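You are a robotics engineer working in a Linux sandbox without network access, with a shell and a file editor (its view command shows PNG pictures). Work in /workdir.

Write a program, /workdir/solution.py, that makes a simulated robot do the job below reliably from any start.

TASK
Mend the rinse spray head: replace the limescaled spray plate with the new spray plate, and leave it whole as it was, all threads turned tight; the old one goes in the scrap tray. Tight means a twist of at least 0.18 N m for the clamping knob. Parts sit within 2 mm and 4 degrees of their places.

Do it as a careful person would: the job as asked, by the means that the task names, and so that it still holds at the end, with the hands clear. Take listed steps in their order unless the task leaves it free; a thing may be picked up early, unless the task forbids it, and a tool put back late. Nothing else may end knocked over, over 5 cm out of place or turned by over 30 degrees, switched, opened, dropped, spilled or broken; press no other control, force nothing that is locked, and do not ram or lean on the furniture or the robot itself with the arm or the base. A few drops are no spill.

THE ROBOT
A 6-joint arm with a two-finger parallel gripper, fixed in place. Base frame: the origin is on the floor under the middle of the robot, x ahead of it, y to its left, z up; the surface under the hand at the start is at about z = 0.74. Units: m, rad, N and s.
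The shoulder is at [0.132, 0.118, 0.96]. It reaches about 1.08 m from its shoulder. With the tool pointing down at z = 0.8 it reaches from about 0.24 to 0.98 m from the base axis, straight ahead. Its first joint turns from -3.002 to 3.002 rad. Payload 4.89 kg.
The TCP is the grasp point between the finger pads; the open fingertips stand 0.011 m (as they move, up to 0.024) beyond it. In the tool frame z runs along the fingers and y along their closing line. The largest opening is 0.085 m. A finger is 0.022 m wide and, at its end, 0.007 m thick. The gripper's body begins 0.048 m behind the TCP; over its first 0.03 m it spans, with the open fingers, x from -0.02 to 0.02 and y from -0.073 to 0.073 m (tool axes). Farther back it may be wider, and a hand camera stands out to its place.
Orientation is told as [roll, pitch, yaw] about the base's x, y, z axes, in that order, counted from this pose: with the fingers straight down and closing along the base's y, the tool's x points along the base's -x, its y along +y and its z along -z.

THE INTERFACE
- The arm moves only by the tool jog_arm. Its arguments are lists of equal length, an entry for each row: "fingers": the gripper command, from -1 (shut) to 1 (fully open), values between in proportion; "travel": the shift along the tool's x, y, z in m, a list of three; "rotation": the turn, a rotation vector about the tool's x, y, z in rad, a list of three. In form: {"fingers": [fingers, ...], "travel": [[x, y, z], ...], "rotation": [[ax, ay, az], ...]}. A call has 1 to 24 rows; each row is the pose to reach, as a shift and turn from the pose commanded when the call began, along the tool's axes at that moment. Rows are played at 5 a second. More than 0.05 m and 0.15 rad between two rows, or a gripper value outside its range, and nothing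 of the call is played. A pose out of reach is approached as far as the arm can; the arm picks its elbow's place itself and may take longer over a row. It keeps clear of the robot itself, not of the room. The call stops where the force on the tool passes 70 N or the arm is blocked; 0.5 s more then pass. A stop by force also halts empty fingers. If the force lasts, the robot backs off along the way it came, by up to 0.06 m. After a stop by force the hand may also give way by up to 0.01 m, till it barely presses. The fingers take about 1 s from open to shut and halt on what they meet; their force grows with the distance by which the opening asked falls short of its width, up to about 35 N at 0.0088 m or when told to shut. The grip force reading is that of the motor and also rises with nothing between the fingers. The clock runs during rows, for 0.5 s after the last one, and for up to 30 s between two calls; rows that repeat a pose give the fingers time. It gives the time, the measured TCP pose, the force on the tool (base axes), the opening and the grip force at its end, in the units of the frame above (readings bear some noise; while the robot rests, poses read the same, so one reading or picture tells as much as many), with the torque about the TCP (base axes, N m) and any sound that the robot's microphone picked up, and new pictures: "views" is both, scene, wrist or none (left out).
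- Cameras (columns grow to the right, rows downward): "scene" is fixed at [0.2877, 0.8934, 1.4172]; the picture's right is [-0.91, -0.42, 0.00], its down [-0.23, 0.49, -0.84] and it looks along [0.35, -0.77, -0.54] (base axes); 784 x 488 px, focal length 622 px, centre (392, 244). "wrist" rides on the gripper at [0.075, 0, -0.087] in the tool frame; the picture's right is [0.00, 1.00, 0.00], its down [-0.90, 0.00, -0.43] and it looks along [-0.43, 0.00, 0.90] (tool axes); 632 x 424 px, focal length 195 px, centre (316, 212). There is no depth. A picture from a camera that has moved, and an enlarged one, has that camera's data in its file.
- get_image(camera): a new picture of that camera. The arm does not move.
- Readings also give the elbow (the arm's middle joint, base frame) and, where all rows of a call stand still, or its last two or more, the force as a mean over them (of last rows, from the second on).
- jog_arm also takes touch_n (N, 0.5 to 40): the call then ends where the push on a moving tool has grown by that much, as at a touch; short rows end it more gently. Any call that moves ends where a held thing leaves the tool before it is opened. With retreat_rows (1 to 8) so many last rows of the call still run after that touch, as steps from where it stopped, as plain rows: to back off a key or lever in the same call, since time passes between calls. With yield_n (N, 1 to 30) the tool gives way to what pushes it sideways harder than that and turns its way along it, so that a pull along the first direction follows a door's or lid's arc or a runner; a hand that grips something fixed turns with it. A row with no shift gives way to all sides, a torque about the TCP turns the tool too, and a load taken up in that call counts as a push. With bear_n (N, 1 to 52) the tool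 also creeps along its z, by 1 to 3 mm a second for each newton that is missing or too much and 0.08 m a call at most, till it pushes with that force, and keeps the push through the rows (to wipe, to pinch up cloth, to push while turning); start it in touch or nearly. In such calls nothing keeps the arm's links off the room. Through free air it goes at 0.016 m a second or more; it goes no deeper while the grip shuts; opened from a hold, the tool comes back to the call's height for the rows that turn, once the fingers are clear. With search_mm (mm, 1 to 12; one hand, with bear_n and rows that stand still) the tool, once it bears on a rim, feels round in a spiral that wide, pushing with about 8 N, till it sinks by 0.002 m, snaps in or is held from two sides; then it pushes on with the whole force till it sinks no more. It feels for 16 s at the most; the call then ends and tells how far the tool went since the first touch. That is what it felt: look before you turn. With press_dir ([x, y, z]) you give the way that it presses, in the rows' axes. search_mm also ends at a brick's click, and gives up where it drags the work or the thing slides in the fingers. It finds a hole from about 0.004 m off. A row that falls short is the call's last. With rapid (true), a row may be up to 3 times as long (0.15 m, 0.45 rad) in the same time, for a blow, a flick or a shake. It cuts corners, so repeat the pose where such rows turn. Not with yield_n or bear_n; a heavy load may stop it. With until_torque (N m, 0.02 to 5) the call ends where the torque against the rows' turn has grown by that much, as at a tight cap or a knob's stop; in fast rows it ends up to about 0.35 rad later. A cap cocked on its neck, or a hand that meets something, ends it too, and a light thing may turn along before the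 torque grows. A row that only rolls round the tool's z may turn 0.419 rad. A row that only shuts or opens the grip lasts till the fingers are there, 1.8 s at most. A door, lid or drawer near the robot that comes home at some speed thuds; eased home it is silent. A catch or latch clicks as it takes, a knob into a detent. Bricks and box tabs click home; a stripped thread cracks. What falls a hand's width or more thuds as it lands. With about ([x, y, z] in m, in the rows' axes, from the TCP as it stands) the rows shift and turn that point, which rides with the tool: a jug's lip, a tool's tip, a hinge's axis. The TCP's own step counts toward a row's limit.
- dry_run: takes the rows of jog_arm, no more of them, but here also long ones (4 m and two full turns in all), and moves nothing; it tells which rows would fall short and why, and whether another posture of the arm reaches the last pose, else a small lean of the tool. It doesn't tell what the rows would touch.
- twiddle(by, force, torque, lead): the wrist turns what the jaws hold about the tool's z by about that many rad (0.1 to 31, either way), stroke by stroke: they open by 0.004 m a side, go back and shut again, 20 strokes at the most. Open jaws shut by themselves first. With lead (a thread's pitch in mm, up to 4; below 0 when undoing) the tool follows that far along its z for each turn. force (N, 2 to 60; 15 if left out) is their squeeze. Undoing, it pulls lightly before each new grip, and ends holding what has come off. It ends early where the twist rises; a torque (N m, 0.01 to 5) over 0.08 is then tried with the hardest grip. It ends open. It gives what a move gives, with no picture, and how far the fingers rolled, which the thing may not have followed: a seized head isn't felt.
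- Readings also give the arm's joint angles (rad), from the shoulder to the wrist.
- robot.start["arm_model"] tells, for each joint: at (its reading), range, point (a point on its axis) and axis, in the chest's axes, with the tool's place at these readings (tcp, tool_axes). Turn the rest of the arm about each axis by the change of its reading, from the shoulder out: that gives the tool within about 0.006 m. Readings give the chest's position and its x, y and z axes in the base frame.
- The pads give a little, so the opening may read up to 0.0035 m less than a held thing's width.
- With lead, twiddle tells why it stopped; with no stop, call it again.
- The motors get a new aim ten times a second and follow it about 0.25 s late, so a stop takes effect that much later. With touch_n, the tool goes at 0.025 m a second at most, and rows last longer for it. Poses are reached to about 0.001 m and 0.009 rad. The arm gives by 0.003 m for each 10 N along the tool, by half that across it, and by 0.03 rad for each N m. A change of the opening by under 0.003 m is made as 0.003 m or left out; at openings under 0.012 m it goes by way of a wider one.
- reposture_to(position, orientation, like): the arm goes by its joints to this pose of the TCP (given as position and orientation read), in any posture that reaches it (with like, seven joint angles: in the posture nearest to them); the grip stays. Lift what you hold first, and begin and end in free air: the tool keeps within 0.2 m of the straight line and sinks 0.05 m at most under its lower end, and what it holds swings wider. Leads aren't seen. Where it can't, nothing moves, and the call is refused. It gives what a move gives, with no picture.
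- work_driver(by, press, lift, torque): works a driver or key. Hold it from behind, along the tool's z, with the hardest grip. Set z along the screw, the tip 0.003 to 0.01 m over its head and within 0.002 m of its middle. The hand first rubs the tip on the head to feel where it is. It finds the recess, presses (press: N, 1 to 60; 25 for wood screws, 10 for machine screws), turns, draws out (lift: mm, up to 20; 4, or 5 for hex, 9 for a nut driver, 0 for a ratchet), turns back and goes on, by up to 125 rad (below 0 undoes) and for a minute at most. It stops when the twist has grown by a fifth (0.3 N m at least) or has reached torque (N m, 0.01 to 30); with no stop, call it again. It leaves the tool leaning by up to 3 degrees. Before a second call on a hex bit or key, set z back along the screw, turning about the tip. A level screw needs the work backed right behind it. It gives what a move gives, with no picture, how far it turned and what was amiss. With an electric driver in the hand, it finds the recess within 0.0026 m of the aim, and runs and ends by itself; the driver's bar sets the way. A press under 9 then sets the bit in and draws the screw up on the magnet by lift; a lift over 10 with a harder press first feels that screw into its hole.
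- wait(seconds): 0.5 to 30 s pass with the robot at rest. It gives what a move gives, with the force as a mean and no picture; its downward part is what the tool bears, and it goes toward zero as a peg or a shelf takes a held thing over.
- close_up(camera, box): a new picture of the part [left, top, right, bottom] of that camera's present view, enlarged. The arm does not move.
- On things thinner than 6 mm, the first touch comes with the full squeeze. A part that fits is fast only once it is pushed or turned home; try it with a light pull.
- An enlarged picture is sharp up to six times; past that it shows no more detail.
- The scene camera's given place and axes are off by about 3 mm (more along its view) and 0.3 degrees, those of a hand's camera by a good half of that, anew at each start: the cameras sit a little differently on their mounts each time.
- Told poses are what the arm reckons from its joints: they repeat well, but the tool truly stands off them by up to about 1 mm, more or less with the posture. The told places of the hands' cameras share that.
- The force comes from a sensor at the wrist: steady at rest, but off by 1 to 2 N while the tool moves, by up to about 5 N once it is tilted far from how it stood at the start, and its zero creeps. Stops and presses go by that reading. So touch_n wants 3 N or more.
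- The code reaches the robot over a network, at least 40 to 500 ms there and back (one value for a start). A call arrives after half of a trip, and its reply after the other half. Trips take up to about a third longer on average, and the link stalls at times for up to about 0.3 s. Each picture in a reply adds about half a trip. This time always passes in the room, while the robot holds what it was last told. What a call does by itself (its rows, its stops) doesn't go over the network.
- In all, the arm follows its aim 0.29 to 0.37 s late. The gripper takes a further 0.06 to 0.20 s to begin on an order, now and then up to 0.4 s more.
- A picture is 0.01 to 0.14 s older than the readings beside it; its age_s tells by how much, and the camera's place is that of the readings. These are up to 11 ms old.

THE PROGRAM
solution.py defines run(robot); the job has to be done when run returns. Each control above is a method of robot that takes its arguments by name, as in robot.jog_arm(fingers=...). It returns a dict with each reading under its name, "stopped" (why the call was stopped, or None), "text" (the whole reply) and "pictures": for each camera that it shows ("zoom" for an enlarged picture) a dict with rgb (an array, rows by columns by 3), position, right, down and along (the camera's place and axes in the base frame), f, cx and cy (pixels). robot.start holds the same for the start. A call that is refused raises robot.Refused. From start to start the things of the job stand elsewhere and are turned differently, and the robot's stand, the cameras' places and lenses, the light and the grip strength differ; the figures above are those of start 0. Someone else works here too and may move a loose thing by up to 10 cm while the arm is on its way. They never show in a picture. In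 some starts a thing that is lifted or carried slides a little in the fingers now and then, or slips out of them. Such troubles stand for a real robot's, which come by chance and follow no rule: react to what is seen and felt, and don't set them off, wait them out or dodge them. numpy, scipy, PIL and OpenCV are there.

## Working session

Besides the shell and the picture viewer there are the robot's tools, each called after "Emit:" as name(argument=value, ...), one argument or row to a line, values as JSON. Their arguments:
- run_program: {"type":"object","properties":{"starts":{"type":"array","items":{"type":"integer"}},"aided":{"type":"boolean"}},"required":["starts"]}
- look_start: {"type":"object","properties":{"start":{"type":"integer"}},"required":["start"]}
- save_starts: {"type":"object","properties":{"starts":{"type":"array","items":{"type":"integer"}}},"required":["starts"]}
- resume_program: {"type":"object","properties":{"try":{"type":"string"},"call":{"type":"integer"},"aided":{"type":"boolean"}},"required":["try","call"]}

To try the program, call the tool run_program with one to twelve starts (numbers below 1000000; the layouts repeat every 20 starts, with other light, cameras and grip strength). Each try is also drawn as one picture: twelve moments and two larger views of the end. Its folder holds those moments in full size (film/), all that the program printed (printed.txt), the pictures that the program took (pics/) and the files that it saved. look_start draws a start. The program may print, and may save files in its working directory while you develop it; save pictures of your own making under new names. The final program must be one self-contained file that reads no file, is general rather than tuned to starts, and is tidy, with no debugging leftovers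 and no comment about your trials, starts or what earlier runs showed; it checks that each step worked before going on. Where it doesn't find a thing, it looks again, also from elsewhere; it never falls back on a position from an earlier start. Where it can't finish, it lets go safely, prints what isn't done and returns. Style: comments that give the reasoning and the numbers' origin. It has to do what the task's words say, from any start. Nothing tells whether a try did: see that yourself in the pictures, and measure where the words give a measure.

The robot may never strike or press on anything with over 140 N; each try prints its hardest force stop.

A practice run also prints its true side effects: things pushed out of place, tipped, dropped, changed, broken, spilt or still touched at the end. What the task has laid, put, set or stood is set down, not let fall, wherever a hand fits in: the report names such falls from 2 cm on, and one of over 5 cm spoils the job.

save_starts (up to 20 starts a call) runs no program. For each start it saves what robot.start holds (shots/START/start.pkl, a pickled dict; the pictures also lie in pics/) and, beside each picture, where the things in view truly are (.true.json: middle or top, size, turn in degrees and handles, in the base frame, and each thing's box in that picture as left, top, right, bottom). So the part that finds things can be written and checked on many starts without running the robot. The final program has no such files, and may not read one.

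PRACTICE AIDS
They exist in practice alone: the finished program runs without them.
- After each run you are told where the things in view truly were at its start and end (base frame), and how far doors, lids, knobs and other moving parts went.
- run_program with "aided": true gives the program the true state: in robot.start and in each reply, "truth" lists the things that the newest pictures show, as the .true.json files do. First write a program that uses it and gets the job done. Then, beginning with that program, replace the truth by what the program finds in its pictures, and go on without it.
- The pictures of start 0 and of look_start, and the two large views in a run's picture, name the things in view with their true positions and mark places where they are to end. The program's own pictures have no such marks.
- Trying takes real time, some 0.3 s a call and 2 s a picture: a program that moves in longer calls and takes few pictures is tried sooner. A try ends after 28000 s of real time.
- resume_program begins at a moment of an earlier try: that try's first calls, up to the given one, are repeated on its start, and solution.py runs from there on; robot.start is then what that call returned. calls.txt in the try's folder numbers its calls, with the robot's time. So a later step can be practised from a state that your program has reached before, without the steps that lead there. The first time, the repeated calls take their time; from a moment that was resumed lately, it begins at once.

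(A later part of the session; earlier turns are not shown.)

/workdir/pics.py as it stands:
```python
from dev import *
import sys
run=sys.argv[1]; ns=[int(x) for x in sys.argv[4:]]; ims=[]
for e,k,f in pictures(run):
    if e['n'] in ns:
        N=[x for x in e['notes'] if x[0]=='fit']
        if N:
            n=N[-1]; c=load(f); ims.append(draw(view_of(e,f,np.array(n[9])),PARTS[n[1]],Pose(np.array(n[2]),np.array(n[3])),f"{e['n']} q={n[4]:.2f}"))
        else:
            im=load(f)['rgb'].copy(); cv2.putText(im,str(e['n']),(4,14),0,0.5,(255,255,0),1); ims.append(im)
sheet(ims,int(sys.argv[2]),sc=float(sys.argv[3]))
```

```bash
cd /workdir && ls && wc -l src/*.py harness.py dev.py rep.py pics.py && cat src/a_head.py src/b_vision.py
```

```text
aided.py
dev.py
geo.py
harness.py
lib0.py
mont.py
mounts.pkl
my
pics
pics.py
rep.py
runs
shots
solution.py
src
start0
t1.py
t2.py
t3.py
t4.py
t5.py
t6.py
   22 src/a_head.py
  306 src/b_vision.py
  114 src/c_find.py
  173 src/d_hand.py
  520 src/e_job.py
   41 harness.py
   58 dev.py
   21 rep.py
   11 pics.py
 1266 total
"""Mend the rinse spray head: fit the new spray plate and scrap the limescaled one.

The head stands upright with a stud on its axis. Plate, guard and knob sit on
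the stud in that order (steps 2 to 4 of the leaflet). The program takes off
knob and guard, parks them on the table, lays the old plate in the tray, and
builds the head up again with the new plate.

Lengths are in metres, angles in radians. A part's own frame has its origin in
the middle of its underside and z along its bore.
"""
from collections import namedtuple
from enum import IntEnum

import cv2
import numpy as np
from scipy import ndimage
from scipy.optimize import least_squares
from scipy.spatial.transform import Rotation

UP = np.array([0.0, 0.0, 1.0])
NOMINAL_TABLE = 0.74        # from the task; only a first guess, the height is measured


# ---------------------------------------------------------------- geometry

def turn(vector):
    return Rotation.from_rotvec(vector).as_matrix()


def wrap(angle, period=2 * np.pi):
    return (angle + period / 2) % period - period / 2


def circle(radius, z, count=48, centre=(0.0, 0.0)):
    """Points of a level circle and their outward directions."""
    angle = np.arange(count) * 2 * np.pi / count
    outward = np.stack([np.cos(angle), np.sin(angle), np.zeros(count)], axis=1)
    return outward * radius + [centre[0], centre[1], z], outward


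def solid(profile, count=48):
    """Points on a solid of revolution, given as (radius, height) pairs."""
    return np.vstack([circle(radius, z, count)[0] for radius, z in profile])


class Pose(namedtuple("Pose", "origin axes")):
    @staticmethod
    def upright(origin, spin=0.0):
        return Pose(np.array(origin, float), turn(UP * spin))

    def place(self, points):
        return np.asarray(points) @ self.axes.T + self.origin

    def local(self, points):
        return (np.asarray(points) - self.origin) @ self.axes

    def carry(self, other):
        return Pose(self.place(other.origin), self.axes @ other.axes)

    def relative(self, other):
        return Pose(self.local(other.origin), self.axes.T @ other.axes)

    @property
    def spin(self):
        return np.arctan2(self.axes[1, 0], self.axes[0, 0])

    @property
    def tilt(self):
        return np.arccos(np.clip(self.axes[2, 2], -1, 1))


# ---------------------------------------------------------------- pictures

Colour = IntEnum("Colour", "UNSEEN GREEN BLUE RED TAN DARK STEEL")


class View:
    """A picture with its camera. `mount` corrects the camera's told place, along its own axes."""

    def __init__(self, picture, mount=np.zeros(3), hidden=()):
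        self.rgb = np.asarray(picture["rgb"], np.float32)
        self.told = Pose(np.array(picture["position"], float),
                         np.array([picture["right"], picture["down"], picture["along"]], float).T)
        self.f = picture["f"]
        self.centre = np.array([picture["cx"], picture["cy"]], float)
        self.size = np.array(self.rgb.shape[1::-1])
        self.hidden = list(hidden)      # convex bodies that stand in the way, as point sets
        self.channels = {}
        self.remount(mount)

    def remount(self, mount):
        self.camera = Pose(self.told.place(mount), self.told.axes)

    def project(self, points):
        seen = self.camera.local(points)
        return self.centre + self.f * seen[..., :2] / np.maximum(seen[..., 2:], 1e-3)

    def pixels_per_metre(self, point):
        return self.f / self.camera.local(point)[2]

    def channel(self, name):
        """A measure of colour in grey levels. Being linear, it keeps a blurred edge in place."""
        if name not in self.channels:
            r, g, b = cv2.split(cv2.GaussianBlur(self.rgb, (0, 0), 0.8))
            self.channels[name] = {
                "green": lambda: g - np.maximum(r, b),
                "blue": lambda: b - np.maximum(r, g),
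                "red": lambda: r - np.maximum(g, b),
                "tan": lambda: np.minimum(r, g) - b,
                "light": lambda: np.maximum(np.maximum(r, g), b),
            }[name]()
        return self.channels[name]

    def colours(self, points):
        """The colour seen at each point. Hues are taken as shares of the brightness, so that
        light and shade drop out; each limit is about half of what the thing itself shows."""
        light = self.channel("light")
        green, blue, red, tan = (self.channel(name) / (light + 10) for name in ("green", "blue", "red", "tan"))
        table_light = np.median(light[green > 0.08]) if np.any(green > 0.08) else np.median(light)
        image = np.select([blue > 0.25, red > 0.3, light < 0.3 * table_light, green > 0.08,
                           light < 0.6 * table_light, tan > 0.15],
                          [Colour.BLUE, Colour.RED, Colour.DARK, Colour.GREEN, Colour.DARK, Colour.TAN],
                          Colour.STEEL)
        pixels = self.project(points)
        index = np.clip(pixels, 0, self.size - 1).astype(int)
        return np.where(self.shows(pixels), image[index[..., 1], index[..., 0]], Colour.UNSEEN)

    @staticmethod
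    def sample(image, pixels):
        """Values between pixels; a pixel's middle lies half a step inside its corner."""
        return ndimage.map_coordinates(image, [pixels[..., 1] - 0.5, pixels[..., 0] - 0.5],
                                       order=1, mode="nearest")

    def shows(self, pixels, bodies=()):
        """Which pixels lie in the picture and behind none of the hiding bodies."""
        free = np.ones(self.rgb.shape[:2], np.uint8)
        for body in [*self.hidden, *bodies]:
            outline = np.clip(self.project(body), -2e4, 2e4).astype(np.int32)
            cv2.fillConvexPoly(free, cv2.convexHull(outline), 0)
        inside = np.all((pixels >= 2) & (pixels < self.size - 2), axis=-1)
        index = np.clip(pixels, 0, self.size - 1).astype(int)
        return inside & (free[index[..., 1], index[..., 0]] > 0)


# ---------------------------------------------------------------- the parts

# An edge of a part: `channel` rises (sign +1) or falls (-1) along `outward`; sign 0 takes
# either. `behind` lists the part's own bodies that may hide it. Of a silhouette only the
# points on the outline count.
Edge = namedtuple("Edge", "points outward channel sign behind silhouette", defaults=((), False))

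# `width` is where the fingers take the part and `tips` how high over its underside they end.
# `period` is the turn after which its pattern repeats (None: no pattern is used).
Part = namedtuple("Part", "name colour radius height width tips period body edges")


def silhouette(profile, channel, sign):
    rings = [circle(radius, z, 72) for radius, z in profile]
    return Edge(np.vstack([ring[0] for ring in rings]), np.vstack([ring[1] for ring in rings]),
                channel, sign, (), True)


def spoke_edges():
    points, outward = [], []
    for spoke in range(3):
        axes = turn(UP * spoke * 2 * np.pi / 3)
        for side in (-1, 1):
            for radius in np.linspace(0.012, 0.024, 7):
                points.append(axes @ [radius, side * 0.002, 0.026])
                outward.append(axes @ [0, side, 0])
    return Edge(np.array(points), np.array(outward), "blue", -1)


def jet_edges():
    """The plate's jets: 18 on an outer and 12 on an inner ring, both starting on its x axis."""
    centres = np.vstack([circle(0.0201, 0.004, 18)[0], circle(0.0137, 0.004, 12)[0]])
    jets = [circle(0.001, 0.004, 4, centre) for centre in centres]
    return Edge(np.vstack([jet[0] for jet in jets]), np.vstack([jet[1] for jet in jets]),
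                "light", 1, (PLATE_HUB,))


# All sizes were measured in rectified close-ups of the parts.
KNOB_FLUTES = [(0.01385, 0.004), (0.01385, 0.017)]      # a narrower collar lies under them
GUARD_PROFILE = [(0.0295, 0.0), (0.0295, 0.0243), (0.028, 0.026)]
PLATE_DISC = solid([(0.0245, 0.0), (0.0245, 0.004)])
PLATE_HUB = solid([(0.0097, 0.004), (0.0097, 0.0165)])

KNOB = Part("clamping knob", Colour.DARK, 0.014, 0.017, 0.028, 0.004, None,
            solid([(0.014, 0.0), (0.014, 0.017)]), [
    silhouette(KNOB_FLUTES, "light", 1),
    Edge(*circle(0.0032, 0.017, 24), "light", 1)])
GUARD = Part("spray guard", Colour.BLUE, 0.0295, 0.026, 0.059, 0.007, 2 * np.pi / 3,
             solid(GUARD_PROFILE), [
    silhouette(GUARD_PROFILE, "blue", -1),
    Edge(*circle(0.0257, 0.026, 72), "blue", 1),
    Edge(*circle(0.009, 0.026, 24), "blue", -1),
    Edge(*circle(0.0035, 0.026, 16), "blue", 1),
    spoke_edges()])
NEW_PLATE = Part("new spray plate", Colour.STEEL, 0.0245, 0.016, 0.018, 0.0062, np.pi / 3,
                 np.vstack([PLATE_DISC, PLATE_HUB]), [
    Edge(*circle(0.0245, 0.004, 60), "light", 0, (PLATE_HUB,)),
    Edge(*circle(0.0035, 0.016, 20), "light", 0),
    jet_edges()])
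OLD_PLATE = NEW_PLATE._replace(name="limescaled spray plate", colour=Colour.TAN, period=None, edges=[
    silhouette([(0.0245, 0.0), (0.0245, 0.004)], "tan", -1),
    Edge(*circle(0.0035, 0.016, 20), "light", 0)])

CLAMPED_GUARD = GUARD._replace(edges=[
    edge._replace(behind=(solid([(0.015, 0.026), (0.015, 0.044)]),)) for edge in GUARD.edges])

# Heights over the table of the parts' undersides on the assembled head, and of the stud's tip.
SEAT = {OLD_PLATE.name: 0.115, NEW_PLATE.name: 0.115, GUARD.name: 0.113, KNOB.name: 0.139}
STUD_TIP = 0.151
HEAD_TOP = SEAT[KNOB.name] + KNOB.height
# The head's outline as (radius, height): foot, lever, bowl, then guard and knob in their places.
HEAD_OUTLINE = [(0.058, 0.008), (0.044, 0.05), (0.034, 0.08), (0.03, 0.11), (0.03, 0.139), (0.014, HEAD_TOP)]
TRAY_SIDES = np.array([0.104, 0.132])
TRAY_RIM, TRAY_FLOOR = 0.025, 0.004


# ---------------------------------------------------------------- fitting a part to a picture

FAINTEST_EDGE = 5.0     # grey levels across an edge; the smoothed grain makes about 2


def visible_edges(view, part, pose):
    """For each edge of the part: its visible points, their pixels and outward directions there."""
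    for edge in part.edges:
        world = pose.place(edge.points)
        pixels = view.project(world)
        along = np.cross(UP, edge.outward) @ pose.axes.T
        tangent = view.project(world + 1e-4 * along) - pixels
        normal = tangent[:, ::-1] * [1, -1] / np.maximum(np.hypot(*tangent.T), 1e-9)[:, None]
        away = view.project(world + 1e-4 * edge.outward @ pose.axes.T) - pixels
        normal *= np.sign(np.sum(normal * away, axis=1))[:, None]
        keep = view.shows(pixels, [pose.place(body) for body in edge.behind])
        if edge.silhouette:
            outline = cv2.convexHull(pixels.astype(np.float32), returnPoints=False)
            keep &= np.isin(np.arange(len(pixels)), outline)
        if keep.any():
            yield edge, edge.points[keep], pixels[keep], normal[keep]


def edge_strength(view, edge, pixels, normal, half_step):
    image = view.channel(edge.channel)
    step = view.sample(image, pixels + normal * half_step) - view.sample(image, pixels - normal * half_step)
    return (step * edge.sign if edge.sign else np.abs(step)) / FAINTEST_EDGE


def align(view, part, pose, reach, spins=(0.0,)):
    """Slide the part level by up to `reach`, and turn it by each of `spins`, to where the
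    picture shows most of its edges. This brings it near enough for `refine`."""
    pitch = 0.0007      # under the jets' radius, so that no match is stepped over
    span = np.arange(-reach, reach + 1e-6, pitch)
    shifts = np.stack([*np.meshgrid(span, span), np.zeros((len(span),) * 2)], axis=-1).reshape(-1, 3)
    half_step = max(1.0, 0.0006 * view.pixels_per_metre(pose.origin))
    best = (-np.inf, pose)
    for spin in spins:
        turned = Pose(pose.origin, pose.axes @ turn(UP * spin))
        score = np.zeros(len(shifts))
        for edge, points, _, normal in visible_edges(view, part, turned):
            pixels = view.project(turned.place(points) + shifts[:, None])
            score += np.clip(edge_strength(view, edge, pixels, normal, half_step) / 3, -0.5, 1).sum(axis=1)
        if score.max() > best[0]:
            best = (score.max(), Pose(pose.origin + shifts[score.argmax()], turned.axes))
    return best[1]


def match_edges(view, part, pose, reach):
    """Pair each visible edge point with the strongest step within `reach` across the edge."""
    scale = view.pixels_per_metre(pose.origin)
    offsets = np.linspace(-1, 1, 25) * max(reach * scale, 2.0)
    half_step = max(1.0, 0.0003 * scale)
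    matches, expected = [], 0
    for edge, points, pixels, normal in visible_edges(view, part, pose):
        line = pixels + offsets[:, None, None] * normal
        strength = edge_strength(view, edge, line, normal, half_step)
        peak = strength.argmax(axis=0)
        found = (strength.max(axis=0) > 1) & (peak > 0) & (peak < len(offsets) - 1)
        weight = np.maximum(strength - 0.7 * strength.max(axis=0), 1e-9)
        weight *= np.abs(offsets[:, None] - offsets[peak]) <= 2 * half_step
        shift = offsets @ weight / weight.sum(axis=0)
        matches.append((points[found], (pixels + shift[:, None] * normal)[found], normal[found]))
        expected += len(points)
    if not matches:
        return np.zeros((0, 3)), np.zeros((0, 2)), np.zeros((0, 2)), 0
    return (*(np.vstack(column) for column in zip(*matches)), expected)


def refine(view, part, pose, slack, frame=np.eye(3)):
    """Least-squares fit of a part's edges. `slack` tells how far the pose may be off: shifts
    along, and turns about, the axes of `frame`. Returns the pose and the share of its edge
    points that the picture confirms."""
    noise = 0.00015     # scatter of single edge points
    scale = view.pixels_per_metre(pose.origin)

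    def moved(x):
        x = x * slack
        return Pose(pose.origin + frame @ x[:3], turn(frame @ x[3:]) @ pose.axes)

    def misses(x, points, pixels, normal):
        return np.sum((view.project(moved(x).place(points)) - pixels) * normal, axis=1) / scale

    def cost(x, *match):
        # Stray points count little; neighbouring points err alike, so all count as 30.
        error = misses(x, *match) / noise
        worth = min(1.0, 30 / max(len(error), 1))
        return np.concatenate([np.sign(error) * np.sqrt(2 * worth * np.log1p(error ** 2 / 2)), x])

    x = np.zeros(6)
    for reach in (0.002, 0.0014, 0.001, 0.0007, 0.0007):
        *match, expected = match_edges(view, part, moved(x), reach)
        x = least_squares(cost, x, args=match, max_nfev=20).x
    confirmed = np.sum(np.abs(misses(x, *match)) < max(0.00045, 1.0 / scale))
    return moved(x), confirmed / max(expected, 20)


STANDING = np.array([0.005, 0.005, 0.0003, 0.002, 0.002, 0.3])     # upright, at a known height
UPRIGHT = np.array([0.005, 0.005, 0.01, 0.002, 0.002, 0.3])        # upright, height unknown
LOOSE = np.array([0.005, 0.005, 0.01, 0.1, 0.1, 0.3])              # height and tilt unknown


def fit(view, part, guess, reach, slack=STANDING):
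    """The pose of a part that lies within `reach` of `guess`, and the share of edges confirmed."""
    spins = np.arange(-part.period / 2, part.period / 2, np.radians(4)) if part.period else (0.0,)
    outline = part._replace(edges=part.edges[:2])
    pose = align(view, part, align(view, outline, guess, reach), 0.0014, spins)
    return refine(view, part, pose, slack)
```

```bash
cd /workdir && cat src/c_find.py src/d_hand.py
```

```text
# ---------------------------------------------------------------- the table from above

CELL = 0.0025       # about one pixel of the hand camera from its lookout


def level_grid(centre, span):
    steps = np.arange(-span, span + CELL / 2, CELL)
    return centre + np.stack([*np.meshgrid(steps, steps), np.zeros((len(steps),) * 2)], axis=-1)


def ring_share(mask, inner, outer):
    """For each cell, the share of set cells between two distances from it."""
    steps = np.arange(-np.ceil(outer / CELL), np.ceil(outer / CELL) + 1) * CELL
    distance = np.hypot(*np.meshgrid(steps, steps))
    ring = np.float32((distance >= inner) & (distance <= outer))
    return cv2.filter2D(np.float32(mask), -1, ring / ring.sum(), borderType=cv2.BORDER_CONSTANT)


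def peaks(grid, score, floor, count=3):
    """The best cells that score over `floor`, at least 4 cm apart."""
    found = []
    while len(found) < count and score.max() > floor:
        found.append(grid[np.unravel_index(score.argmax(), score.shape)])
        score = score * (np.linalg.norm(grid - found[-1], axis=-1) > 0.04)
    return found


def within_reach(points):
    """The tool reaches 0.24 to 0.98 m from the base axis; some of that is left for turning."""
    distance = np.hypot(points[..., 0], points[..., 1])
    return (distance > 0.3) & (distance < 0.93)


def head_candidates(view):
    """Places where the head may stand: a blue rim at the guard's height, a dark knob over it
    and green table round its foot. The leaflet's drawings of it have white round them."""
    grid = level_grid(UP * NOMINAL_TABLE, 0.95)
    blue = view.colours(grid + UP * SEAT[KNOB.name]) == Colour.BLUE
    rim = ring_share(blue, 0.025, 0.030) - ring_share(blue, 0.036, 0.046)
    knob = ring_share(view.colours(grid + UP * HEAD_TOP) == Colour.DARK, 0, 0.011)
    table = ring_share(view.colours(grid) == Colour.GREEN, 0.07, 0.12)
    return peaks(grid, rim * knob * table * within_reach(grid), 0.03)


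class Table:
    """The table round the head, as the colour last seen in each cell."""

    def __init__(self, head):
        self.head = head
        self.grid = level_grid(head, 0.4)
        self.colour = np.full(self.grid.shape[:2], Colour.UNSEEN)

    def update(self, view):
        seen = view.colours(self.grid)
        sight = view.camera.origin - self.grid
        # In a flat view low things would seem to cover much of the table behind them.
        steep = np.hypot(sight[..., 0], sight[..., 1]) < 1.2 * sight[..., 2]
        self.colour = np.where(steep & (seen != Colour.UNSEEN), seen, self.colour)

    def distance(self, point):
        return np.linalg.norm((self.grid - point)[..., :2], axis=-1)

    def candidates(self, part):
        """Patches of the part's colour and size that have table or tray beside them."""
        own = self.colour == part.colour
        around = part.radius + 0.008, part.radius + 0.018
        score = ring_share(own, 0, part.radius) - ring_share(own, *around)
        ground = ring_share(np.isin(self.colour, (Colour.GREEN, Colour.RED)), *around) > 0.2
        return peaks(self.grid, score * ground * within_reach(self.grid), 0.2)

    def room(self):
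        """Each cell's distance from the nearest one that is not bare table."""
        return ndimage.distance_transform_edt(ndimage.median_filter(self.colour == Colour.GREEN, 3)) * CELL

    def free_spot(self):
        """Bare table with room for the fingers, a gripper's width from the head but no farther."""
        score = np.minimum(self.room(), 0.07) - 0.15 * np.abs(self.distance(self.head) - 0.13)
        usable = within_reach(self.grid) & (self.distance(self.head) > 0.1)
        return self.grid[np.unravel_index(np.where(usable, score, -1).argmax(), score.shape)]

    def is_free(self, spot, radius):
        return self.room()[self.distance(spot) < 2 * CELL].max() > radius

    def tray_cells(self):
        labels, count = ndimage.label(self.colour == Colour.RED)
        if count == 0:
            return labels > 0
        return ndimage.binary_fill_holes(labels == 1 + np.bincount(labels.ravel())[1:].argmax())

    def obstacles(self, but, radius):
        """Points on top of all that stands near a place, leaving out a circle round it.
        Whatever is not bare table is taken as high as the guard, and as rising from its edge
        like the leaflet's stand (1.4 in 1). Of the tray only the rim counts."""
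        tray = self.tray_cells()
        floor = ndimage.distance_transform_edt(tray) * CELL > 0.012
        depth = ndimage.distance_transform_edt(~(ndimage.median_filter(self.colour == Colour.GREEN, 3) | floor))
        height = np.clip(1.4 * depth * CELL, GUARD.height, 0.27)
        distance = self.distance(but)
        near = (depth > 0) & (distance > radius) & (distance < 0.2) & (self.distance(self.head) > 0.058)
        near[::2] = near[:, ::2] = False
        return np.vstack([self.grid[near] + np.outer(height[near], UP), self.head + solid(HEAD_OUTLINE)])


def tray_outline(view, near):
    """Middle, axes and sides of the red patch that a picture shows at the rim's height."""
    grid = level_grid(near + UP * TRAY_RIM, 0.25)
    labels, count = ndimage.label(ndimage.median_filter(view.colours(grid) == Colour.RED, 3))
    if count == 0:
        return None
    cells = grid[labels == 1 + np.bincount(labels.ravel())[1:].argmax()]
    middle, sides, angle = cv2.minAreaRect(np.float32(cells[:, :2]))
    return Pose.upright([*middle, near[2]], np.radians(angle)), np.array(sides)


# ---------------------------------------------------------------- the arm

FINGERS_DOWN = np.diag([-1.0, 1.0, -1.0])   # the tool's axes at orientation [0, 0, 0]
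FULL_OPENING = 0.085
WRIST_LIMIT = 2.8       # of the last joint's 3.05 rad, the rest is margin
GENTLY = {"speed": 0.015, "touch_n": 4}     # short rows, and a stop just over the sensor's drift


def tip_length(opening):
    """How far the fingertips stand beyond the TCP. Each finger swings on a 57.5 mm link,
    which gives the stated 11 mm when open and 24 mm when shut."""
    return np.sqrt(0.0575 ** 2 - (opening / 2 - 0.0055) ** 2) - 0.033


def attitude(yaw, lean=0.0):
    """Tool axes for a yaw and a lean about the closing line (positive lowers the camera)."""
    return turn(UP * yaw) @ turn([0, -lean, 0]) @ FINGERS_DOWN


def box(x, y, z):
    return np.array([[a, b, c] for a in x for b in y for c in z])


def finger_bodies(opening):
    """Convex bodies round each finger's pad, back and links, in the tool's frame."""
    half, tip = opening / 2, tip_length(opening)
    for side in (-1, 1):
        yield box((-0.012, 0.012), (side * (half - 0.0012), side * (half + 0.008)), (tip - 0.04, tip + 0.0005))
        yield box((-0.009, 0.009), (side * half, side * (half + 0.016)), (tip - 0.04, tip - 0.002))
        yield np.vstack([box((-0.016, 0.016), (side * half, side * (half + 0.03)), (tip - 0.034,)),
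                         box((-0.021, 0.021), (side * 0.005, side * 0.075), (-0.06,))])
    yield np.vstack([box((-0.021, 0.021), (-0.04, 0.04), (-0.047,)), box((-0.04, 0.036), (-0.04, 0.04), (-0.07,))])


def clearance(tool, opening, points):
    """The least distance of the points from what the gripper sweeps on its way in along its z."""
    half, tip = opening / 2, tip_length(opening)
    # Least x, greatest x, greatest |y| and greatest z of: pads, their backs, inner and outer
    # links, the round body (as two boxes), the camera and the box opposite it.
    boxes = np.array([(-0.012, 0.012, half + 0.008, tip), (-0.009, 0.009, half + 0.016, tip - 0.002),
                      (-0.02, 0.02, half + 0.032, tip - 0.034), (-0.02, 0.02, 0.073, -0.04),
                      (-0.04, 0.04, 0.022, -0.07), (-0.032, 0.032, 0.035, -0.07),
                      (0.0, 0.10, 0.02, -0.07), (-0.062, 0.0, 0.025, -0.08)])
    x, y, z = tool.local(points).T[..., None]
    gaps = np.array([np.maximum(boxes[:, 0] - x, x - boxes[:, 1]), np.abs(y) - boxes[:, 2], z - boxes[:, 3]])
    return np.min(np.linalg.norm(np.maximum(gaps, 0), axis=0) + np.minimum(gaps.max(axis=0), 0))


class Hand:
    """The gripper and its camera, moved in the base frame.

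    Rows count from the commanded pose, and the arm lands some 0.5 mm beside it, anew with
    each move. So moves start from `aim`, a running estimate of the commanded pose, while
    pictures and grips go by the measured `pose`."""

    def __init__(self, robot):
        self.robot = robot
        self.now = robot.start
        self.aim = self.pose
        self.opening = FULL_OPENING         # as commanded
        self.mount = np.zeros(3)            # correction of the hand camera
        self.lens = View(robot.start["pictures"]["wrist"])
        self.lens_on_tool = self.pose.relative(self.lens.told)
        self.first_axis = np.array(robot.start["arm_model"]["point"][0])[:2]

    @property
    def pose(self):
        axes = Rotation.from_euler("xyz", self.now["orientation"]).as_matrix() @ FINGERS_DOWN
        return Pose(np.array(self.now["position"]), axes)

    @property
    def height(self):
        return self.now["position"][2]

    @property
    def width(self):
        return self.now["width"]

    @property
    def twist(self):
        """The torque against a clockwise turn."""
        return self.now["ft_torque"][2]

    @property
    def wrist(self):
        return self.now["joint angles"][-1]

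    @property
    def yaw(self):
        """The tool's yaw, unwrapped so that a turn between two yaws stays in the joint's range."""
        rough = self.now["joint angles"][0] - self.wrist
        closing = self.aim.axes[:, 1]
        return rough + wrap(np.arctan2(-closing[0], closing[1]) - rough)

    @property
    def lean(self):
        along = turn(-UP * self.yaw) @ self.aim.axes[:, 2]
        return np.arctan2(along[0], -along[2])

    def mid_yaw(self, point):
        """The yaw that puts the last joint in mid-range over a point. It equals the first
        joint's angle: the point's bearing, less what the wrist's 134 mm side offset takes."""
        x, y = np.asarray(point)[:2] - self.first_axis
        return np.arctan2(y, x) - np.arcsin(min(1.0, 0.134 / np.hypot(x, y)))

    def jog(self, travel, rotation, trust=0.0, **options):
        """Play rows; returns why the arm stopped short, or None. `trust` is the share by
        which the estimate of the commanded pose is drawn to the reading."""
        fingers = 2 * self.opening / FULL_OPENING - 1
        self.now = self.robot.jog_arm(fingers=[fingers] * len(travel), travel=np.asarray(travel).tolist(),
                                      rotation=np.asarray(rotation).tolist(), **options)
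        end = self.aim.carry(Pose(travel[-1], turn(rotation[-1])))
        off = end.relative(self.pose)
        if self.now["stopped"] or "bear_n" in options or np.linalg.norm(off.origin) > 0.005:
            trust = 1.0
        self.aim = end.carry(Pose(off.origin * trust, turn(Rotation.from_matrix(off.axes).as_rotvec() * trust)))
        return self.now["stopped"]

    def move(self, to, yaw=None, lean=None, speed=0.2, **options):
        """Go straight to a pose; returns why the arm stopped short, or None."""
        yaw = self.yaw if yaw is None else yaw
        lean = self.lean if lean is None else lean
        while True:
            start, yaw0, lean0 = self.aim, self.yaw, self.lean
            askew = Rotation.from_matrix(attitude(yaw0, lean0).T @ start.axes).as_rotvec()
            rows = int(max(1, np.ceil(np.linalg.norm(to - start.origin) / (speed * 0.2)),
                           np.ceil((np.hypot(yaw - yaw0, lean - lean0) + np.linalg.norm(askew)) / 0.135)))
            # 22 rows at most keep a call's turn under half a circle, where rotation vectors flip.
            shares = np.arange(1, min(rows, 22) + 1) / rows
            axes = [attitude(yaw0 + s * (yaw - yaw0), lean0 + s * (lean - lean0)) @ turn(askew * (1 - s))
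                    for s in shares]
            stopped = self.jog(np.outer(shares, start.local(to)),
                               Rotation.from_matrix(start.axes.T @ np.array(axes)).as_rotvec(), 0.2, **options)
            if stopped or rows <= 22:
                return stopped

    def move_to_height(self, height, **options):
        return self.move(np.array([*self.aim.origin[:2], height]), **options)

    def roll(self, angle, step=0.41, **options):
        """Turn about the tool's z; positive is clockwise from above, which tightens."""
        rows = int(np.clip(np.ceil(abs(angle) / step), 1, 24))
        return self.jog(np.zeros((rows, 3)), np.outer(np.arange(1, rows + 1) / rows, UP * angle), **options)

    def stay(self, rows=2, **options):
        return self.jog(np.zeros((rows, 3)), np.zeros((rows, 3)), **options)

    def set_opening(self, opening):
        self.opening = opening
        self.stay()

    def view(self, picture):
        """The camera's told place wanders by a millimetre against the TCP's as the wrist turns.
        It is the fingers that are to be aimed, so the place is reckoned from the TCP."""
        pose = self.pose
        return View({**picture, "position": pose.place(self.lens_on_tool.origin)}, self.mount,
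                    [pose.place(body) for body in finger_bodies(self.width)])

    def look(self):
        return self.view(self.robot.get_image(camera="wrist")["pictures"]["wrist"])

    def look_closely(self, points, margin=0.008):
        """A close-up that takes in the points and a margin round them."""
        self.lens.camera = self.pose.carry(self.lens_on_tool)
        pixels, size = self.lens.project(points), self.lens.size
        low, high = pixels.min(axis=0), pixels.max(axis=0)
        needed = high - low + 2 * margin * self.lens.pixels_per_metre(np.mean(points, axis=0))
        extent = size * np.clip(np.max(needed / size), 1 / 6, 1)    # sharp up to six times
        corner = np.clip((low + high - extent) / 2, 0, size - extent)
        frame = [int(value) for value in (*corner, *(corner + extent))]
        return self.view(self.robot.close_up(camera="wrist", box=frame)["pictures"]["zoom"])
```

```bash
cd /workdir && sed -n 1,330p src/e_job.py
```

```text
# ---------------------------------------------------------------- the job

PITCH = 0.001           # the stud is M6, right-handed
THREAD = 0.006          # the knob rises six turns before it is free
TIGHT = 0.18            # N m, from the task
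AIMED_TWIST = 0.28      # N m; well over TIGHT, and under the 0.3 or more at which the fingers slip
SURE = 0.55             # share of a part's edges that must show; the right part gives 0.7 to 1
LOOKOUT = 0.33          # TCP over the table; the fingers then clear the leaflet's 0.265
LOOKOUTS = [(0.0, 0.0), (-0.1, 0.0), (0.0, 0.1), (0.0, -0.1), (0.1, 0.0)]       # from the head
ATTEMPTS = 6


class Setback(Exception):
    """A step went wrong, but may be tried again."""


class Failure(Exception):
    """The job can't be finished."""


class Job:
    def __init__(self, robot):
        self.robot = robot
        self.hand = Hand(robot)
        self.head = UP * NOMINAL_TABLE      # where the head's axis meets the table
        self.table = None
        self.spins = {}                     # how guard and plate are turned on the head
        self.places = {}                    # where each part was last seen
        self.held = None                    # the part in the fingers
        self.grip = None                    # and its pose in the tool's frame

    # ------------------------------------------------------------ moving

    def go(self, to, yaw=None, lean=None, **options):
        """A move through free air, which has to end where it was meant to."""
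        options.setdefault("speed", 0.1 if self.held else 0.2)
        stopped = self.hand.move(to, yaw, lean, **options)
        self.check_hold()
        if stopped:
            raise Setback(f"the arm {stopped}")

    def check_hold(self):
        if self.held and abs(self.hand.width - self.held.width) > 0.005:
            part, self.held = self.held, None
            self.places.pop(part.name, None)
            raise Setback(f"the {part.name} has slipped out of the fingers")

    @property
    def travel_height(self):
        """The TCP's height at which fingers and load pass 1 cm over the whole head."""
        return self.head[2] + HEAD_TOP + 0.01 + (self.grip.origin[2] if self.held else tip_length(0))

    @staticmethod
    def backed(tool, height):
        """The TCP's place when it is drawn back along the fingers to a height."""
        return tool.origin + tool.axes[:, 2] * (height - tool.origin[2]) / tool.axes[2, 2]

    def withdraw(self, **options):
        if self.hand.aim.origin[2] < self.travel_height - 0.004:
            self.go(self.backed(self.hand.aim, self.travel_height), **options)

    def travel(self, to, yaw, lean=0.0):
        """Up, across and down again."""
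        self.withdraw()
        start = self.hand.aim.origin
        height = max(start[2], to[2], self.travel_height)
        if height > start[2] + 0.02:
            self.go(np.array([*start[:2], height]))
        if height > to[2] + 0.02:
            self.go(np.array([*to[:2], height]), yaw, lean)
        self.go(to, yaw, lean)

    def camera_to(self, over, height, swing=0.0):
        """Bring the hand camera over a point, with the TCP at a height over the table."""
        yaw = self.hand.mid_yaw(over) + swing
        aside = attitude(yaw) @ self.hand.lens_on_tool.origin
        self.travel(np.array([*(over - aside)[:2], self.head[2] + height]), yaw)

    def grip_pose(self, part, origin, yaw, lean=0.0):
        """The tool's pose for taking an upright part. Leaning dips a corner of each finger."""
        axes = attitude(yaw, lean)
        tips = origin + UP * (part.tips + 0.011 * abs(np.sin(lean)))
        return Pose(tips - axes[:, 2] * tip_length(part.width), axes)

    def plan(self, part, origin, leans=(0.0,)):
        """The yaw and lean that leave the gripper most room at a part's place. 2 cm are
        enough; among equals the upright hand and the wrist's mid-range are preferred."""
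        mid = self.hand.mid_yaw(origin)
        if self.is_on_stud(origin):
            return mid, 0.0
        points = self.table.obstacles(origin, part.radius + 0.01)

        def merit(choice):
            room = clearance(self.grip_pose(part, origin, *choice), part.width + 0.022, points)
            return min(room, 0.02) - 0.001 * abs(choice[0] - mid) - 0.06 * abs(choice[1]) * (room > 0)

        return max(((mid + swing, lean) for swing in np.linspace(-2.6, 2.6, 27) for lean in leans), key=merit)

    # ------------------------------------------------------------ seeing

    def is_on_stud(self, origin):
        return np.linalg.norm((origin - self.head)[:2]) < 0.012 and origin[2] > self.head[2] + 0.1

    def seat(self, part):
        return Pose.upright(self.head + UP * SEAT[part.name], self.spins.get(part.name, 0.0))

    def look_around(self):
        """Take a wide picture and enter it in the map of the table."""
        view = self.hand.look()
        view.hidden.append(self.head + solid([(0.03, 0.0), (0.03, HEAD_TOP)]))
        if self.held:
            view.hidden.append(self.hand.pose.carry(self.grip).place(1.1 * self.held.body))
        self.table.update(view)
        return view

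    def survey(self, offset):
        """Two pictures from one point, since the fingers hide a part of each."""
        for swing in (-0.9, 0.9):
            self.camera_to(self.head + [*offset, 0], LOOKOUT, swing)
            self.look_around()

    def measure(self, part, guess, reach, slack):
        """The part's pose from a close-up, or None if it is not within `reach` of the guess."""
        view = self.hand.look_closely(guess.place(part.body), reach + 0.004)
        pose, share = fit(view, part, guess, reach, slack)
        if part.colour in (Colour.TAN, Colour.STEEL):       # the two plates differ in colour alone
            limescaled = np.mean(view.colours(pose.place(circle(0.017, 0.004)[0])) == Colour.TAN) > 0.2
            share *= limescaled == (part.colour == Colour.TAN)
        return pose if share >= SURE else None

    def inspect(self, part, guess):
        """Go over a place and see whether the part is there."""
        self.hand.opening = min(FULL_OPENING, part.width + 0.022)
        self.travel(np.array([*guess.origin[:2], self.travel_height]), self.plan(part, guess.origin)[0])
        self.look_around()
        return self.measure(part, guess, 0.012, STANDING)

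    def guesses(self, part):
        """Where it was last seen, then whatever a fresh look from each lookout suggests."""
        if part.name in self.places:
            yield self.places.pop(part.name)
        for offset in LOOKOUTS:
            self.survey(offset)
            yield from map(Pose.upright, self.table.candidates(part))
            if offset == LOOKOUTS[0] and part is not KNOB:
                yield self.seat(part)

    def find(self, part):
        for guess in self.guesses(part):
            pose = self.inspect(part, guess)
            if pose is not None:
                self.places[part.name] = pose
                return pose
        raise Failure(f"the {part.name} was not found")

    def find_tray(self):
        for offset in LOOKOUTS:
            for _ in range(3):      # a tray that is cut off by the picture's edge is looked at again
                cells = self.table.tray_cells()
                if not cells.any():
                    break
                guess = self.table.grid[cells].mean(axis=0)
                self.camera_to(guess, 0.26)
                outline = tray_outline(self.look_around(), guess)
                if outline and np.abs(np.sort(outline[1]) - TRAY_SIDES).max() < 0.012:
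                    return outline
            self.survey(offset)
        raise Failure("the scrap tray was not found")

    def head_guesses(self):
        """From the scene camera first; then from both cameras, with the arm in other places."""
        yield from head_candidates(View(self.robot.start["pictures"]["scene"]))
        for bearing in (0.0, 0.8, -0.8):
            self.camera_to(0.6 * np.array([np.cos(bearing), np.sin(bearing), 0.0]), LOOKOUT + 0.1)
            yield from head_candidates(self.hand.look())
            yield from head_candidates(View(self.robot.get_image(camera="scene")["pictures"]["scene"]))

    def find_head(self):
        self.go(np.array([*self.hand.aim.origin[:2], max(self.hand.height, NOMINAL_TABLE + LOOKOUT + 0.04)]))
        for guess in self.head_guesses():
            self.camera_to(guess, LOOKOUT)
            nearer = [spot for spot in head_candidates(self.hand.look()) if np.linalg.norm(spot - guess) < 0.08]
            rough = Pose.upright((nearer or [guess])[0] + UP * SEAT[GUARD.name])
            pose = self.measure(CLAMPED_GUARD, rough, 0.012, UPRIGHT)
            if pose is not None:
                self.head = pose.origin - UP * SEAT[GUARD.name]
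                return
        raise Failure("the spray head was not found")

    def feel_top(self):
        """The height of whatever is topmost on the head's axis, felt with shut fingers."""
        self.hand.opening = 0.0
        self.travel(self.head + UP * (HEAD_TOP + 0.022 + tip_length(0)), self.hand.mid_yaw(self.head))
        if not self.hand.move_to_height(self.head[2] + HEAD_TOP - 0.02 + tip_length(0), **GENTLY):
            raise Failure("the head's top was not felt where it was seen")
        top = self.hand.height - tip_length(0)
        self.go(self.hand.aim.origin + UP * 0.012)
        return top

    def measure_head(self):
        """Find the head's axis and the hand camera's true place together. Seen from four sides,
        an error of the camera turns with the hand while the head stays, so the two come apart."""
        self.head = np.array([*self.head[:2], self.feel_top() - HEAD_TOP])
        self.hand.opening = FULL_OPENING
        views = []
        for swing in (0.75, 2.25, -0.75, -2.25):
            self.go(self.head + UP * 0.185, self.hand.mid_yaw(self.head) + swing)
            views.append(self.hand.look_closely(self.seat(GUARD).place(GUARD.body)))
        effects = np.vstack([np.hstack([np.eye(3)[:, :2], -view.told.axes]) for view in views])
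        for slack in (UPRIGHT, UPRIGHT, STANDING):
            poses, shares = zip(*(fit(view, CLAMPED_GUARD, self.seat(GUARD), 0.007, slack) for view in views))
            misses = np.concatenate([pose.origin - self.seat(GUARD).origin for pose in poses])
            change = np.linalg.lstsq(effects, misses, rcond=None)[0]
            self.head = self.head + [*change[:2], 0]
            self.hand.mount = self.hand.mount + change[2:]
            for view in views:
                view.remount(self.hand.mount)
        if min(shares) < SURE or np.abs(effects @ change - misses).max() > 0.001:
            raise Setback("the close-ups of the head disagree")
        spin = np.angle(np.mean([np.exp(3j * pose.spin) for pose in poses])) / 3
        # On the head as it stands, a row of the plate's jets lies square to a spoke of the guard.
        self.spins = {GUARD.name: spin, NEW_PLATE.name: spin + np.pi / 2}
        self.places = {part.name: self.seat(part) for part in (KNOB, GUARD, OLD_PLATE)}

    def measure_grip(self):
        """See how the part sits in the fingers now. It can only slide along the pads and
        swing about the closing line."""
        tool = self.hand.pose
        guess = tool.carry(self.grip)
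        view = self.hand.look_closely(guess.place(self.held.body), 0.014)
        pose, share = fit(view, self.held, guess, 0.008, LOOSE)
        if share < SURE:
            raise Setback(f"the {self.held.name} can't be made out in the fingers")
        self.grip = tool.relative(pose)

    # ------------------------------------------------------------ taking

    def take(self, part):
        if part is KNOB and self.is_on_stud(self.places.get(KNOB.name, self.seat(KNOB)).origin):
            top = self.feel_top()
            if top > self.head[2] + STUD_TIP + 0.0025:
                return self.unscrew(top - KNOB.height)
            self.places.pop(KNOB.name, None)
        self.pick(part)

    def pick(self, part):
        pose = self.find(part)
        yaw, lean = self.plan(part, pose.origin, (0.0, 0.2, -0.2, 0.4, -0.4))
        tool = self.grip_pose(part, pose.origin, yaw, lean)
        self.travel(self.backed(tool, self.travel_height), yaw, lean)
        # A last look with the fingertips still over anything that may have been moved meanwhile.
        self.go(self.backed(tool, tool.origin[2] + 0.04))
        pose = self.measure(part, pose, 0.008, LOOSE)
        if pose is None:
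            del self.places[part.name]
            raise Setback(f"the {part.name} is no longer where it was seen")
        tool = self.grip_pose(part, np.maximum(pose.origin, [-np.inf, -np.inf, self.head[2]]), yaw, lean)
        self.go(self.backed(tool, tool.origin[2] + 0.03))
        self.go(tool.origin, **GENTLY)
        self.hand.set_opening(0.0)
        self.hold(part, pose)

    def hold(self, part, pose):
        """Check the grip on a part that stands at `pose`, and lift it."""
        if abs(self.hand.width - part.width) > 0.004:
            raise Setback(f"the fingers did not close on the {part.name}")
        self.held, self.grip = part, self.hand.pose.relative(pose)
        self.grip.origin[1] = 0.0       # the fingers centre it
        if self.is_on_stud(pose.origin):
            self.withdraw(speed=0.025, touch_n=15)
        else:
            self.withdraw(speed=0.06)

    def grip_knob(self, underside, wrist):
        """Take the knob on the stud anew, with the last joint at the given angle."""
        self.hand.set_opening(KNOB.width + 0.012)
        self.hand.roll(wrist - self.hand.wrist)
        knob = np.array([*self.head[:2], underside])
        self.go(self.grip_pose(KNOB, knob, self.hand.yaw).origin, lean=0.0, speed=0.03)
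        self.hand.set_opening(0.0)
        if abs(self.hand.width - KNOB.width) > 0.004:
            raise Setback("the fingers did not close on the clamping knob")

    def knob_is_free(self):
        """A light pull: does the knob come along?"""
        before = self.hand.height
        self.hand.move(self.hand.aim.origin + UP * 0.004, speed=0.005, touch_n=4)
        return self.hand.height - before > 0.0022

    def unscrew(self, underside):
        for _ in range(10):
            self.grip_knob(underside, WRIST_LIMIT)
            self.hand.roll(-2 * WRIST_LIMIT)
            underside += PITCH * WRIST_LIMIT / np.pi
            if self.knob_is_free():
                tips = self.hand.height - tip_length(KNOB.width)
                return self.hold(KNOB, Pose.upright([*self.head[:2], tips - KNOB.tips]))
        raise Setback("the clamping knob did not come off")

    # ------------------------------------------------------------ putting

    def level_lean(self):
        """The lean of the hand that holds the part level. The knob is to be turned about
        the tool's own axis, so for it up to 2 degrees are left out."""
        bore = self.grip.axes[:, 2]
        lean = np.arctan2(-bore[0], -bore[2])
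        return 0.0 if self.held is KNOB and abs(lean) < 0.04 else lean

    def tcp_for(self, origin, yaw):
        return origin - attitude(yaw, self.level_lean()) @ self.grip.origin

    def carry_to(self, origin, yaw):
        """Bring the held part's underside to a point, level."""
        lean = self.level_lean()
        tool = Pose(self.tcp_for(origin, yaw), attitude(yaw, lean))
        self.travel(np.array([*tool.origin[:2], max(tool.origin[2], self.travel_height)]), yaw, lean)
        if tool.origin[2] < self.travel_height:
            self.go(tool.origin)

    def gap_under(self, height):
        return self.hand.pose.place(self.grip.origin)[2] - height

    def release(self):
        part, self.held = self.held, None
        self.places[part.name] = self.hand.pose.carry(self.grip)
        self.hand.set_opening(min(FULL_OPENING, part.width + 0.02))
        self.withdraw(speed=0.1)
```

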